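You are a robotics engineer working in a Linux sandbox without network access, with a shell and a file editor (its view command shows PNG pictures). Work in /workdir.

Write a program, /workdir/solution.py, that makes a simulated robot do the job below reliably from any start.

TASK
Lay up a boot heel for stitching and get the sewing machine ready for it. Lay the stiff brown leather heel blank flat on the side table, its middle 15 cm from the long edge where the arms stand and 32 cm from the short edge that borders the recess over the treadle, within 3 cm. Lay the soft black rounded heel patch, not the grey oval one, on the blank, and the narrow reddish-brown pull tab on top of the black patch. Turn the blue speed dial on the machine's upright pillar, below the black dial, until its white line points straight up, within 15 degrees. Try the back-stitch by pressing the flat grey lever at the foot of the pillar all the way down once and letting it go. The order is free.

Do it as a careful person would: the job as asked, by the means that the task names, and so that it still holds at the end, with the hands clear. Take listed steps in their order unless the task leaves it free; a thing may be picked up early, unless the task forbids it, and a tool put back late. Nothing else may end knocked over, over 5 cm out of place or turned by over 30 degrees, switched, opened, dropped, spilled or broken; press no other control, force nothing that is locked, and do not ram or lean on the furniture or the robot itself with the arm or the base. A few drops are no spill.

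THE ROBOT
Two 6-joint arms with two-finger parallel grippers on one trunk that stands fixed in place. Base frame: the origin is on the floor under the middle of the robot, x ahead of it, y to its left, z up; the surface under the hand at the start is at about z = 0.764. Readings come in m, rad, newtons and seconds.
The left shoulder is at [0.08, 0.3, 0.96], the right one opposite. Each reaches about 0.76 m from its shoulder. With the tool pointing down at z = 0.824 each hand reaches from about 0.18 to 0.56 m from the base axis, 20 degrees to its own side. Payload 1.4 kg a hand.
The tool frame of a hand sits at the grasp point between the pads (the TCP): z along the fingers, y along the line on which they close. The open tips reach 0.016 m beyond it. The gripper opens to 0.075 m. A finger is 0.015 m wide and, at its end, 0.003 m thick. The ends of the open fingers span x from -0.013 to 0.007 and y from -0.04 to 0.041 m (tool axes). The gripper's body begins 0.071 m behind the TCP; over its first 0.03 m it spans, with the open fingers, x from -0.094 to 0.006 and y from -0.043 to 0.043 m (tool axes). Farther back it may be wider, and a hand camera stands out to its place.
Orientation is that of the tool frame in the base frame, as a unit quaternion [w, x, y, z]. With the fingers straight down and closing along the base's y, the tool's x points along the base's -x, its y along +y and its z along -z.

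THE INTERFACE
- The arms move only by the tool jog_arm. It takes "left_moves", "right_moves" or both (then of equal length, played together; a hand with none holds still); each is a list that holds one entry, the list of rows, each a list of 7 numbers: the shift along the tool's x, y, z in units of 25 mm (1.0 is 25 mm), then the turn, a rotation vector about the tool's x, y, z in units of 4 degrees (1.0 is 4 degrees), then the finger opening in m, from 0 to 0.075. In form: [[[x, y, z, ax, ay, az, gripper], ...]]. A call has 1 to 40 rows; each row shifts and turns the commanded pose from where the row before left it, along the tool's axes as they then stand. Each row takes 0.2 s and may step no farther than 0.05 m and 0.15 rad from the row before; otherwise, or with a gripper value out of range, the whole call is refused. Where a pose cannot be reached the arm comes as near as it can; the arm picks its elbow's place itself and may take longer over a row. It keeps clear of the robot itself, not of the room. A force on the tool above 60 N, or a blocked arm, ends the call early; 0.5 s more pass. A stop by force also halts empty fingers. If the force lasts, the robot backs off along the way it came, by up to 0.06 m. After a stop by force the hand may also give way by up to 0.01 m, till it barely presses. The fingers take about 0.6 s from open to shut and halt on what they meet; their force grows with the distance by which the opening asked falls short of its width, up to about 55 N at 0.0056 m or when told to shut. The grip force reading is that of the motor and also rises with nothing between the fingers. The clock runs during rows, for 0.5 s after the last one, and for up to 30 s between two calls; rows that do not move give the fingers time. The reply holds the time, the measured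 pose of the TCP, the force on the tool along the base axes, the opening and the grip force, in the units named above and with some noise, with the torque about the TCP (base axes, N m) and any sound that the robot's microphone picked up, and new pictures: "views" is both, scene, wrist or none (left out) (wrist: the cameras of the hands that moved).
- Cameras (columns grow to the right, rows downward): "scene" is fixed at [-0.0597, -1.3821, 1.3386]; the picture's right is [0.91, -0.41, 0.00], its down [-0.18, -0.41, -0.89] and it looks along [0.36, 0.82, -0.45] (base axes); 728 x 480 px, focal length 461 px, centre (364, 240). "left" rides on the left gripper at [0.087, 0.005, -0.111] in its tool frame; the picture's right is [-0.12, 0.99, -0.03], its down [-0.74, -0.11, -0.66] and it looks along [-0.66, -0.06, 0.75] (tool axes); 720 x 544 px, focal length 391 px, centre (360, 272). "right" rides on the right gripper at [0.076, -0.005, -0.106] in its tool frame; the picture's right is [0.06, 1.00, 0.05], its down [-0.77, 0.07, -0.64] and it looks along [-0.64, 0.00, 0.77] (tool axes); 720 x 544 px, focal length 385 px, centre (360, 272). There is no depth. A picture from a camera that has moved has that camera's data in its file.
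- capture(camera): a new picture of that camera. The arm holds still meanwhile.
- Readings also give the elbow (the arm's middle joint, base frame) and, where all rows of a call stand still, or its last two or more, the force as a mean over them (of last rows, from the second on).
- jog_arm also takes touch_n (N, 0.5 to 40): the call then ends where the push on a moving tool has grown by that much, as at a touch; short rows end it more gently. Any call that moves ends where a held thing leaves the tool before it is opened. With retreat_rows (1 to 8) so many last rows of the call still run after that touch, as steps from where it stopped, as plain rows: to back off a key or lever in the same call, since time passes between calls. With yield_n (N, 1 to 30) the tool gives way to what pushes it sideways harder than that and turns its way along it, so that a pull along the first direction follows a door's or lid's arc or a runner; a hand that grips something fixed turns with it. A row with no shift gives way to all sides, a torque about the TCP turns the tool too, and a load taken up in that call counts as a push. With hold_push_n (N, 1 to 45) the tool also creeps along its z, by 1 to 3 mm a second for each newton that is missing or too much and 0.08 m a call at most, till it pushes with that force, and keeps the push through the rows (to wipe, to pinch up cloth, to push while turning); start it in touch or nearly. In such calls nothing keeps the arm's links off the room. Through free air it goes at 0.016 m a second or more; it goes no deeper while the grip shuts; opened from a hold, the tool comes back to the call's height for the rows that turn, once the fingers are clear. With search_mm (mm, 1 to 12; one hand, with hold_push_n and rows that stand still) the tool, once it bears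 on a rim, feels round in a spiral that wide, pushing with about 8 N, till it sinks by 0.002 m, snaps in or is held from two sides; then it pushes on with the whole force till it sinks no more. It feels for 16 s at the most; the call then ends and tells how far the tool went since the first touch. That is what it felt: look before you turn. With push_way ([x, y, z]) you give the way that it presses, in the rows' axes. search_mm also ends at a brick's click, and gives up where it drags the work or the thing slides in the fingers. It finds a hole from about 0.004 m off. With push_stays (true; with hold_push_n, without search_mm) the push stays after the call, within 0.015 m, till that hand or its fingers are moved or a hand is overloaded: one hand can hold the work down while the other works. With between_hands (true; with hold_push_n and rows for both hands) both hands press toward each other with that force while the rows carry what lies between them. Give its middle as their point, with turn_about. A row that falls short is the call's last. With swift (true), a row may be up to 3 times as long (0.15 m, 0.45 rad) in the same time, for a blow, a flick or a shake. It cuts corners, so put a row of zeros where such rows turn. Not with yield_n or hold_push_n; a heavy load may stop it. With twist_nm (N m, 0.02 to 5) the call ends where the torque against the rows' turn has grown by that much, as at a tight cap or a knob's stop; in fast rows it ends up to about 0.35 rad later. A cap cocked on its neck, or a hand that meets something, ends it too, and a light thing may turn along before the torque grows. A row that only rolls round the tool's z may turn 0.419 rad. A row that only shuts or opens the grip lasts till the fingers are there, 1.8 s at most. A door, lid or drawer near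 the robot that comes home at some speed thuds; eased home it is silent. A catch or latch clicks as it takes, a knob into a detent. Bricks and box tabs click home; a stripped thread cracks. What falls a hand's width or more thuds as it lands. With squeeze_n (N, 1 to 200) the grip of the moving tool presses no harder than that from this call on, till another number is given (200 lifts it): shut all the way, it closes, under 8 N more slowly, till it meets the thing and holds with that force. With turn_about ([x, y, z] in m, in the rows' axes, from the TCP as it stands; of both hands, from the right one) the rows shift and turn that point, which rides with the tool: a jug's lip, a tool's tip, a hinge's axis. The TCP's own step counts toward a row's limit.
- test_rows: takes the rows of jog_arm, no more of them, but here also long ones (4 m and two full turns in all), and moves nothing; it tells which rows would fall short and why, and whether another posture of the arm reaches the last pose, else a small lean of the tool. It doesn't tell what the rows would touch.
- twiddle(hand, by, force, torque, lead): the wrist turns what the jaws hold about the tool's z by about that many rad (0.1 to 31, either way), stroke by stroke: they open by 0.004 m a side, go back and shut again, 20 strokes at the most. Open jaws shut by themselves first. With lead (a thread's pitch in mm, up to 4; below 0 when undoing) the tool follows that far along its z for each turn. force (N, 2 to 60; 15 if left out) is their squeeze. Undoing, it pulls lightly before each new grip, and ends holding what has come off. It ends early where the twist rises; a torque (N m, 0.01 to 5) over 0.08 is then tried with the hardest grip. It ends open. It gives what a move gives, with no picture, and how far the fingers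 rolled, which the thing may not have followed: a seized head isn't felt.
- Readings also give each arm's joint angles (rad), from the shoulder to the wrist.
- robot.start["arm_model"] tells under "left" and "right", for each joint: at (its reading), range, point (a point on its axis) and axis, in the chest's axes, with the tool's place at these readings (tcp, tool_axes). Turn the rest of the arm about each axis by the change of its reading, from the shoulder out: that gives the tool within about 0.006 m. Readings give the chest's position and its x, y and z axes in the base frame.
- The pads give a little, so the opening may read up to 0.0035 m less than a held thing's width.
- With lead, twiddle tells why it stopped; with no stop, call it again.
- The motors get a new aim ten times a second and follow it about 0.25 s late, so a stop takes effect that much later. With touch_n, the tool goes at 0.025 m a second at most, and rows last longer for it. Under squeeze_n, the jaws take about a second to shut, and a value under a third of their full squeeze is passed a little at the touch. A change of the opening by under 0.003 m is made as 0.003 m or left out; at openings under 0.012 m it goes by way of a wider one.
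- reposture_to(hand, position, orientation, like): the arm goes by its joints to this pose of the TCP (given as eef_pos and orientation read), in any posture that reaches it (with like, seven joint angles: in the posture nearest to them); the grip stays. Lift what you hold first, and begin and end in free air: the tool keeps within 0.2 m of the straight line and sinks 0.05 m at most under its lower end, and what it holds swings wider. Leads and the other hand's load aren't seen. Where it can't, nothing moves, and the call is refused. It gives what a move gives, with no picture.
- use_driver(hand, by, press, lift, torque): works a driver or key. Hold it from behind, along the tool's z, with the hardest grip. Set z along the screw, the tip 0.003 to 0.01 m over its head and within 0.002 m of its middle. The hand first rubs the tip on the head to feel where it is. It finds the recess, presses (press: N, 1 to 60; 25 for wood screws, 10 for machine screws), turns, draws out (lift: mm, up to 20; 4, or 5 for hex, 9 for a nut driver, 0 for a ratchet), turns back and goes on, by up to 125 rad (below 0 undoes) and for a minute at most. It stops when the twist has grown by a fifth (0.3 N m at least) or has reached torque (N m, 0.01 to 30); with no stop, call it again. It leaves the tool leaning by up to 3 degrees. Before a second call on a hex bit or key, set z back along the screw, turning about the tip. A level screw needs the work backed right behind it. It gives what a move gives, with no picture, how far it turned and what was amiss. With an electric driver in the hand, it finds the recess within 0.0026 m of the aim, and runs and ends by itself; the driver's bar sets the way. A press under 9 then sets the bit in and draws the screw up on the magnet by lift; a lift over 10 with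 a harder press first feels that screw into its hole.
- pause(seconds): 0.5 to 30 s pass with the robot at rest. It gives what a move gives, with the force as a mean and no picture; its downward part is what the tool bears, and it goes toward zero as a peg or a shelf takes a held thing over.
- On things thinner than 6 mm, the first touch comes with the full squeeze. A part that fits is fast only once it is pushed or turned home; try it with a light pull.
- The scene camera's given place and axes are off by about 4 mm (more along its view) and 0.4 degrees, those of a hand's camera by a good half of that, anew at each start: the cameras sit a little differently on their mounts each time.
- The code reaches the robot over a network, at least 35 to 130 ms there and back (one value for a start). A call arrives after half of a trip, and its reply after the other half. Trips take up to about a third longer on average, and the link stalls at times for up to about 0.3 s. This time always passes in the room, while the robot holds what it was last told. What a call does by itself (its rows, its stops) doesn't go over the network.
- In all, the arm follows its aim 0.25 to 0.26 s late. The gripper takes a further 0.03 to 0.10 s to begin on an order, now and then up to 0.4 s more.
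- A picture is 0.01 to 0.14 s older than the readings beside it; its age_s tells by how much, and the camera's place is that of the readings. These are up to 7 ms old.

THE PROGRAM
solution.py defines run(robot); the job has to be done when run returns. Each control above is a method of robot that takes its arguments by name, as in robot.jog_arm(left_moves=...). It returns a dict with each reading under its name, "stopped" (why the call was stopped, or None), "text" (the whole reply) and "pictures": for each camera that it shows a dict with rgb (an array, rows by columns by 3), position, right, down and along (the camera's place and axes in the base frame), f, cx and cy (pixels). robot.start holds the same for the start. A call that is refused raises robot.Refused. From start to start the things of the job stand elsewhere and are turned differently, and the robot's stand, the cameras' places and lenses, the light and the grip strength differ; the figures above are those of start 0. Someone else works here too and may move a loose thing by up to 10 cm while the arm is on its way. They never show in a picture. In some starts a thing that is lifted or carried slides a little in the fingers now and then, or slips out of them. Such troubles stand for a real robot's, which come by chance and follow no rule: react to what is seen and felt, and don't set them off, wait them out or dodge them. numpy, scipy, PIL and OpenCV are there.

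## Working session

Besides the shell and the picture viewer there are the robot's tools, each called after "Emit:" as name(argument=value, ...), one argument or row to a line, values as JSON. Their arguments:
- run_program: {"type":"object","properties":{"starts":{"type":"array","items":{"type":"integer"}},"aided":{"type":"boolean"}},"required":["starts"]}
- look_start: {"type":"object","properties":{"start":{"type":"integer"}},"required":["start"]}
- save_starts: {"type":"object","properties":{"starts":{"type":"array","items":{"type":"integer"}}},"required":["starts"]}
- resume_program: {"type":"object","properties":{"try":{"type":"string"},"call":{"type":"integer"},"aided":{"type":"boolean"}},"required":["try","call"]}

Start 0 reads:
time: 0.0
left_eef_pos: [0.3985, 0.301, 0.8861]
left_orientation: [0.004, 0.0, 1.0, -0.003]
left_force: [-0.5, 1.0, -0.1]
left_wrist_torque: [0.0, -0.05, 0.03]
left_finger_gap: 0.075
left_grip_force: 0.1
left_joint angles: [-0.005, 0.463, 0.0, 1.627, 1.044, 1.566, -0.005]
left_elbow: [0.198, 0.3008, 1.196]
right_eef_pos: [0.398, -0.3025, 0.8845]
right_orientation: [0.002, 0.001, 1.0, -0.003]
right_force: [-0.1, -0.3, -0.7]
right_wrist_torque: [-0.02, 0.01, -0.01]
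right_finger_gap: 0.075
right_grip_force: 0.0
right_joint angles: [-0.003, 0.468, 0.0, 1.628, 1.042, 1.578, -0.003]
right_elbow: [0.1989, -0.2999, 1.1961]
chest position: [-0.0, 0.0002, 0.9601]
chest axes: [[1.0, 0.0, 0.0], [0.0, 1.0, 0.0], [0.0, 0.0, 1.0]]
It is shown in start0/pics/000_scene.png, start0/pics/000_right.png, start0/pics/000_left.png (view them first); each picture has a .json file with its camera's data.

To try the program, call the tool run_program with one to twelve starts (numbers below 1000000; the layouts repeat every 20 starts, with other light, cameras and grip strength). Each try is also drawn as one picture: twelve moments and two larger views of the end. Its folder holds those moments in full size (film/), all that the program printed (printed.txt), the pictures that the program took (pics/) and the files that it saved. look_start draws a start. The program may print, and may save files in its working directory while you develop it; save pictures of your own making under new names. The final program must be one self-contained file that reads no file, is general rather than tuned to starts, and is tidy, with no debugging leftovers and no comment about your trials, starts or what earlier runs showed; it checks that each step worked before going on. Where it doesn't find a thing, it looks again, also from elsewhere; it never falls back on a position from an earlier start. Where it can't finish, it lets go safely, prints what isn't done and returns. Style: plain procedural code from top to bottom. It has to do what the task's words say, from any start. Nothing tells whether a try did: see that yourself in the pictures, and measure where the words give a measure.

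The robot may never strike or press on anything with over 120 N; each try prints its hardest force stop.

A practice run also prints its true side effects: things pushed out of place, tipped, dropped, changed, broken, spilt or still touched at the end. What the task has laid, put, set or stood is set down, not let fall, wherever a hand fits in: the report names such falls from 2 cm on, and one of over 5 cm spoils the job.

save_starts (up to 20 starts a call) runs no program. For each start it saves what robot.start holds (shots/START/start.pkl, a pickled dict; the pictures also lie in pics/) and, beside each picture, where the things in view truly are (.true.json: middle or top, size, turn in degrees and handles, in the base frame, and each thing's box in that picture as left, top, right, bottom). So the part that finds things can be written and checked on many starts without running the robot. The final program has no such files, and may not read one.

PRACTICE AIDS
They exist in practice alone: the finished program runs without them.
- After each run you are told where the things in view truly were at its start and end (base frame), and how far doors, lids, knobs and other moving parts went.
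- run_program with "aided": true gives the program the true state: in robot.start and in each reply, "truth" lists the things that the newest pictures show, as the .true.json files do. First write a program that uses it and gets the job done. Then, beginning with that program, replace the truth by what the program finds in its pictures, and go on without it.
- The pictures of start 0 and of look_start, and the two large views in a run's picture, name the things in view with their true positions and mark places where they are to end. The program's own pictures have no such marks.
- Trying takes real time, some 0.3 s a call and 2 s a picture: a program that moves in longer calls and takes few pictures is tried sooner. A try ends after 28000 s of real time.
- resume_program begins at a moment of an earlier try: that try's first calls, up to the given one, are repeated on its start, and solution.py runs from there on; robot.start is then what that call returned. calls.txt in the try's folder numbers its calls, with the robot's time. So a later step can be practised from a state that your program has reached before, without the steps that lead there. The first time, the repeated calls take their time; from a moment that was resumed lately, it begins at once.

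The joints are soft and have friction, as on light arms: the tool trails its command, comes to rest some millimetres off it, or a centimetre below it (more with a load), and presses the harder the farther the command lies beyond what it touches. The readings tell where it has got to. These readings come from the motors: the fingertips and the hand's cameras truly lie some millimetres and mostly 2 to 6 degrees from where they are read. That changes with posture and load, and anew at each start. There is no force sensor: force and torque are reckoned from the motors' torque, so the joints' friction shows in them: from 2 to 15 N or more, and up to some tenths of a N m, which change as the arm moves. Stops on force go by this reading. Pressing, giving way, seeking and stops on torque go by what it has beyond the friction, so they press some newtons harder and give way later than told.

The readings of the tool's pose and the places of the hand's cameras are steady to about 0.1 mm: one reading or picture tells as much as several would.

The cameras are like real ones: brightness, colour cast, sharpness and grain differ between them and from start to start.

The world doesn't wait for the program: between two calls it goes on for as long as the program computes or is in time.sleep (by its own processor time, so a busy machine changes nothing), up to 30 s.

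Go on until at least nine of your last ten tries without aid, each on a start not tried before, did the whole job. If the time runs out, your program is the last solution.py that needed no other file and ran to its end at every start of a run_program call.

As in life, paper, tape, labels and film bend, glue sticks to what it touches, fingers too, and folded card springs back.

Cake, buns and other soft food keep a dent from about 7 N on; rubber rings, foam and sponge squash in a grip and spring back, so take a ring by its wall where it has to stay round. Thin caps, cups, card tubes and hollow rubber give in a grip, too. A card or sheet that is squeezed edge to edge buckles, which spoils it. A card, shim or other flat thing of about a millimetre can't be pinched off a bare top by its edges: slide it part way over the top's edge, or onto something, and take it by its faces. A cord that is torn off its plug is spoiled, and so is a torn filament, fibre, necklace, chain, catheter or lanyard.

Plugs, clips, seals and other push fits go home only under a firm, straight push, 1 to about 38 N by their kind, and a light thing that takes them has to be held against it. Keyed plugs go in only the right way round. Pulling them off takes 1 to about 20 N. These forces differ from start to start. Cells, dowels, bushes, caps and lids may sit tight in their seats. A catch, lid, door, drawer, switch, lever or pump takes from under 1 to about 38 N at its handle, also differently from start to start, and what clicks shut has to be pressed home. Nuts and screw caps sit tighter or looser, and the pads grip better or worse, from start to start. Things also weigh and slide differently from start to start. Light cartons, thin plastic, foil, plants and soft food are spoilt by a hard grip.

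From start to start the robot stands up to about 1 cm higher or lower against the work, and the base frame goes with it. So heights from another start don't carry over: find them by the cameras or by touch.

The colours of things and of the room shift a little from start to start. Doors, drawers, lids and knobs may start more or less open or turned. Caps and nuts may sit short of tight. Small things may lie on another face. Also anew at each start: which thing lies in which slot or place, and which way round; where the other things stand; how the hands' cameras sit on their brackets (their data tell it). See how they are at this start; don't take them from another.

```bash
cd /workdir; ls -laR . | head -50; cat start0/pics/*.json; nproc; free -g; python3 -c "import cv2, scipy, numpy; print(cv2.__version__, scipy.__version__, numpy.__version__)"
```

```text
.:
total 16
drwxr-xr-x  4 agent agent 4096 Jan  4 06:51 .
drwxr-xr-x 22 root  root  4096 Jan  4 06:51 ..
drwxr-xr-x  2 agent agent 4096 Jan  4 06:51 pics
drwxr-xr-x  3 agent agent 4096 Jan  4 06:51 start0

./pics:
total 8
drwxr-xr-x 2 agent agent 4096 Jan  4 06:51 .
drwxr-xr-x 4 agent agent 4096 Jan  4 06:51 ..

./start0:
total 12
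drwxr-xr-x 3 agent agent 4096 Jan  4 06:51 .
drwxr-xr-x 4 agent agent 4096 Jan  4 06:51 ..
drwxr-xr-x 2 agent agent 4096 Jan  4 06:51 pics

./start0/pics:
total 1520
drwxr-xr-x 2 agent agent   4096 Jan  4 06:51 .
drwxr-xr-x 3 agent agent   4096 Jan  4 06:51 ..
-rw-r--r-- 1 agent agent    197 Jan  1  1970 000_left.json
-rw-r--r-- 1 agent agent 568391 Jan  1  1970 000_left.png
-rw-r--r-- 1 agent agent    200 Jan  1  1970 000_right.json
-rw-r--r-- 1 agent agent 433893 Jan  1  1970 000_right.png
-rw-r--r-- 1 agent agent    199 Jan  1  1970 000_scene.json
-rw-r--r-- 1 agent agent 528642 Jan  1  1970 000_scene.png
{"position": [0.3126, 0.306, 0.9955], "right": [0.1229, 0.9921, 0.025], "down": [0.7335, -0.1077, 0.6711], "along": [0.6684, -0.0641, -0.7409], "f": 390.9, "cx": 360.0, "cy": 272.0, "age_s": 0.038}{"position": [0.3211, -0.3075, 0.9896], "right": [-0.0555, 0.997, -0.0532], "down": [0.7643, 0.0766, 0.6403], "along": [0.6425, -0.0052, -0.7663], "f": 384.7, "cx": 360.0, "cy": 272.0, "age_s": 0.026}{"position": [-0.0597, -1.3821, 1.3386], "right": [0.9143, -0.405, 0.0], "down": [-0.1818, -0.4103, -0.8936], "along": [0.3619, 0.8171, -0.4488], "f": 460.8, "cx": 364.0, "cy": 240.0, "age_s": 0.037}2
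               total        used        free      shared  buff/cache   available
Mem:               3           0           3           0           0           3
Swap:              0           0           0
4.12.0 1.16.1 2.3.5
```

View /workdir/start0/pics/000_scene.png

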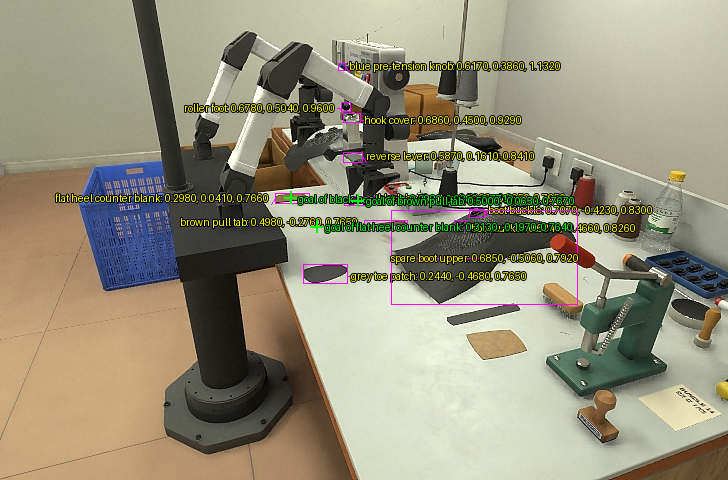

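View /workdir/start0/pics/000_right.png

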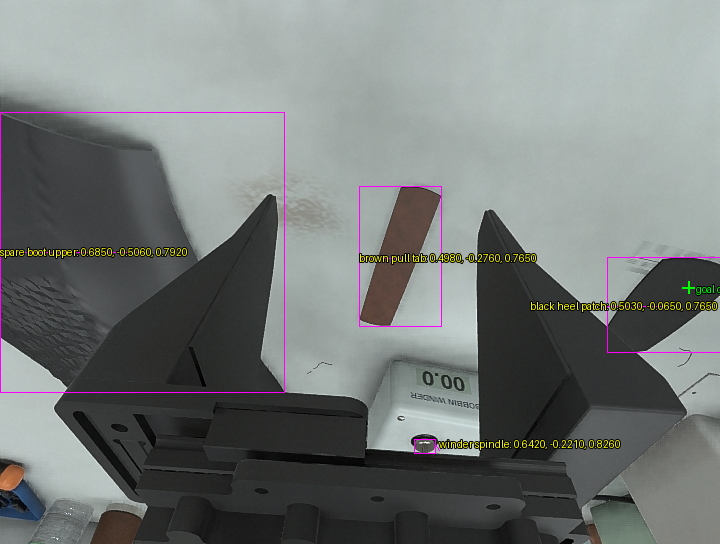

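View /workdir/start0/pics/000_left.png

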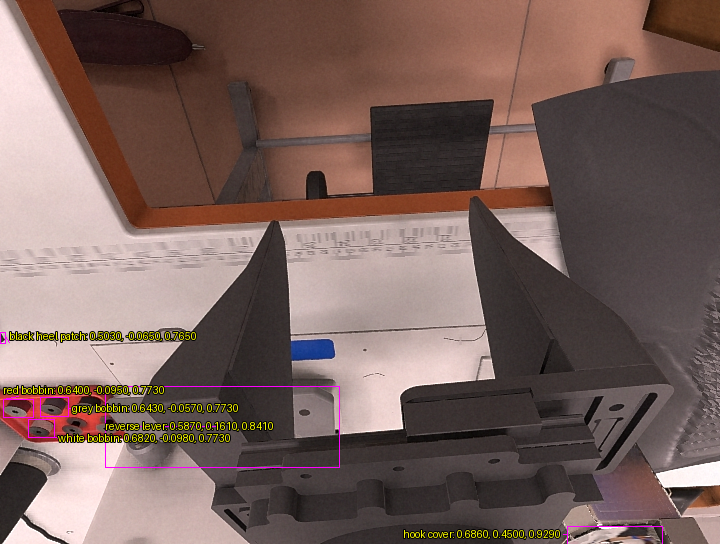

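Emit:
save_starts(
  starts=[0,1,2,3,4,5,6,7,8,9],
)

```text
shots/0: start.pkl, pics/000_scene.true.json, pics/000_right.true.json, pics/000_left.true.json
shots/1: start.pkl, pics/000_scene.true.json, pics/000_right.true.json, pics/000_left.true.json
shots/2: start.pkl, pics/000_scene.true.json, pics/000_right.true.json, pics/000_left.true.json
shots/3: start.pkl, pics/000_scene.true.json, pics/000_right.true.json, pics/000_left.true.json
shots/4: start.pkl, pics/000_scene.true.json, pics/000_right.true.json, pics/000_left.true.json
shots/5: start.pkl, pics/000_scene.true.json, pics/000_right.true.json, pics/000_left.true.json
shots/6: start.pkl, pics/000_scene.true.json, pics/000_right.true.json, pics/000_left.true.json
shots/7: start.pkl, pics/000_scene.true.json, pics/000_right.true.json, pics/000_left.true.json
shots/8: start.pkl, pics/000_scene.true.json, pics/000_right.true.json, pics/000_left.true.json
shots/9: start.pkl, pics/000_scene.true.json, pics/000_right.true.json, pics/000_left.true.json
```

```bash
cd /workdir; ls -R shots | head -40; cat shots/0/pics/*scene.true.json
```

```text
shots:
0
1
2
3
4
5
6
7
8
9

shots/0:
pics
start.pkl

shots/0/pics:
000_left.json
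000_left.png
000_left.true.json
000_right.json
000_right.png
000_right.true.json
000_scene.json
000_scene.png
000_scene.true.json

shots/1:
pics
start.pkl

shots/1/pics:
000_left.json
000_left.png
000_left.true.json
000_right.json
000_right.png
000_right.true.json
000_scene.json
000_scene.png
{"time_s": 0.0, "things": [{"name": "reverse lever", "centre": [0.587, 0.161, 0.841], "handles": [[0.58, 0.234, 0.846]], "moves": "turns", "axis": [-1.0, 0.07, 0.0], "pivot": [0.606, 0.093, 0.842], "now": -0.0, "shut_open": [0.0, 14.0], "box": [343, 152, 362, 162]}, {"name": "flat heel counter blank", "centre": [0.298, 0.041, 0.766], "size": [0.115, 0.065, 0.004], "yaw": -4.0, "tilt": 0, "foot_top_z": [0.764, 0.768], "box": [275, 193, 309, 203]}, {"name": "front of the side table", "top": [0.26, -0.59, 0.764], "size": [0.84, 0.23], "yaw": -94.0}, {"name": "black heel patch", "centre": [0.503, -0.065, 0.765], "corners": [[0.545, -0.09, 0.765], [0.548, -0.047, 0.765], [0.462, -0.033, 0.765], [0.458, -0.092, 0.765]], "top_z": 0.765, "own_corners": [[0.462, -0.033, 0.765], [0.458, -0.092, 0.765], [0.545, -0.09, 0.765], [0.548, -0.047, 0.765]], "lies_open": 1.0, "box": [344, 196, 374, 205]}, {"name": "brown pull tab", "centre": [0.498, -0.276, 0.765], "corners": [[0.56, -0.293, 0.765], [0.561, -0.267, 0.765], [0.437, -0.258, 0.765], [0.435, -0.285, 0.765]], "top_z": 0.765, "own_corners": [[0.437, -0.258, 0.765], [0.435, -0.285, 0.765], [0.56, -0.293, 0.765], [0.561, -0.267, 0.765]], "lies_open": 1.0, "box": [364, 220, 407, 230]}, {"name": "grey toe patch", "centre": [0.244, -0.468, 0.765], "corners": [[0.292, -0.485, 0.765], [0.286, -0.445, 0.765], [0.201, -0.436, 0.765], [0.202, -0.502, 0.765]], "top_z": 0.765, "own_corners": [[0.201, -0.436, 0.765], [0.202, -0.502, 0.765], [0.287, -0.49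, 0.765], [0.286, -0.445, 0.765]], "lies_open": 1.0, "box": [303, 264, 347, 283]}, {"name": "winder spindle", "centre": [0.642, -0.221, 0.826], "moves": "turns", "axis": [0.0, 0.0, 1.0], "pivot": [0.642, -0.221, 0.826], "now": 0.0, "shut_open": [0.0, 360.0]}, {"name": "boot buckle", "centre": [0.624, -0.466, 0.826], "size": [0.024, 0.051, 0.012], "yaw": -58.0, "tilt": 11, "foot_top_z": [0.817, 0.836], "box": [454, 220, 467, 230]}, {"name": "hook cover", "centre": [0.686, 0.45, 0.929], "handles": [[0.686, 0.455, 0.93]], "moves": "turns", "axis": [1.0, -0.07, 0.0], "pivot": [0.681, 0.418, 0.909], "now": -0.0, "shut_open": [0.0, 120.0], "box": [343, 113, 360, 122]}, {"name": "boot buckle", "centre": [0.707, -0.423, 0.83], "size": [0.024, 0.051, 0.012], "yaw": -74.0, "tilt": 16, "foot_top_z": [0.819, 0.84], "box": [469, 209, 484, 217]}, {"name": "red bobbin", "centre": [0.64, -0.095, 0.773], "size": [0.021, 0.021, 0.01], "yaw": -94.0, "tilt": 0, "foot_top_z": [0.768, 0.778]}, {"name": "blue pre-tension knob", "centre": [0.617, 0.386, 1.132], "handles": [[0.615, 0.386, 1.132]], "moves": "turns", "axis": [1.0, -0.07, 0.0], "pivot": [0.628, 0.385, 1.132], "now": 0.0, "shut_open": [-90.0, 90.0], "box": [338, 63, 345, 70]}, {"name": "spare boot upper", "centre": [0.685, -0.506, 0.792], "corners": [[0.934, -0.58, 0.765], [0.822, -0.369, 0.765], [0.435, -0.44, 0.769], [0.426, -0.688, 0.765]], "top_z": 0.824, "own_corners": [[0.435, -0.44, 0.769], [0.426, -0.688, 0.765], [0.934, -0.58, 0.765], [0.822, -0.369, 0.765]], "lies_open": 0.93, "box": [391, 210, 577, 304]}, {"name": "roller foot", "centre": [0.678, 0.504, 0.96], "moves": "turns", "axis": [-0.05, -0.71, 0.71], "pivot": [0.679, 0.505, 0.959], "now": -0.0, "shut_open": [0.0, 360.0], "box": [341, 102, 350, 111]}, {"name": "grey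 bobbin", "centre": [0.643, -0.057, 0.773], "size": [0.021, 0.021, 0.01], "yaw": -94.0, "tilt": 0, "foot_top_z": [0.768, 0.778]}, {"name": "white bobbin", "centre": [0.682, -0.098, 0.773], "size": [0.021, 0.021, 0.01], "yaw": -94.0, "tilt": 0, "foot_top_z": [0.768, 0.778]}]}
```

Emit:
save_starts(
  starts=[10,11,12,13,14,15,16,17,18,19],
)

```text
shots/10: start.pkl, pics/000_scene.true.json, pics/000_right.true.json, pics/000_left.true.json
shots/11: start.pkl, pics/000_scene.true.json, pics/000_right.true.json, pics/000_left.true.json
shots/12: start.pkl, pics/000_scene.true.json, pics/000_right.true.json, pics/000_left.true.json
shots/13: start.pkl, pics/000_scene.true.json, pics/000_right.true.json, pics/000_left.true.json
shots/14: start.pkl, pics/000_scene.true.json, pics/000_right.true.json, pics/000_left.true.json
shots/15: start.pkl, pics/000_scene.true.json, pics/000_right.true.json, pics/000_left.true.json
shots/16: start.pkl, pics/000_scene.true.json, pics/000_right.true.json, pics/000_left.true.json
shots/17: start.pkl, pics/000_scene.true.json, pics/000_right.true.json, pics/000_left.true.json
shots/18: start.pkl, pics/000_scene.true.json, pics/000_right.true.json, pics/000_left.true.json
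shots/19: start.pkl, pics/000_scene.true.json, pics/000_right.true.json, pics/000_left.true.json
```

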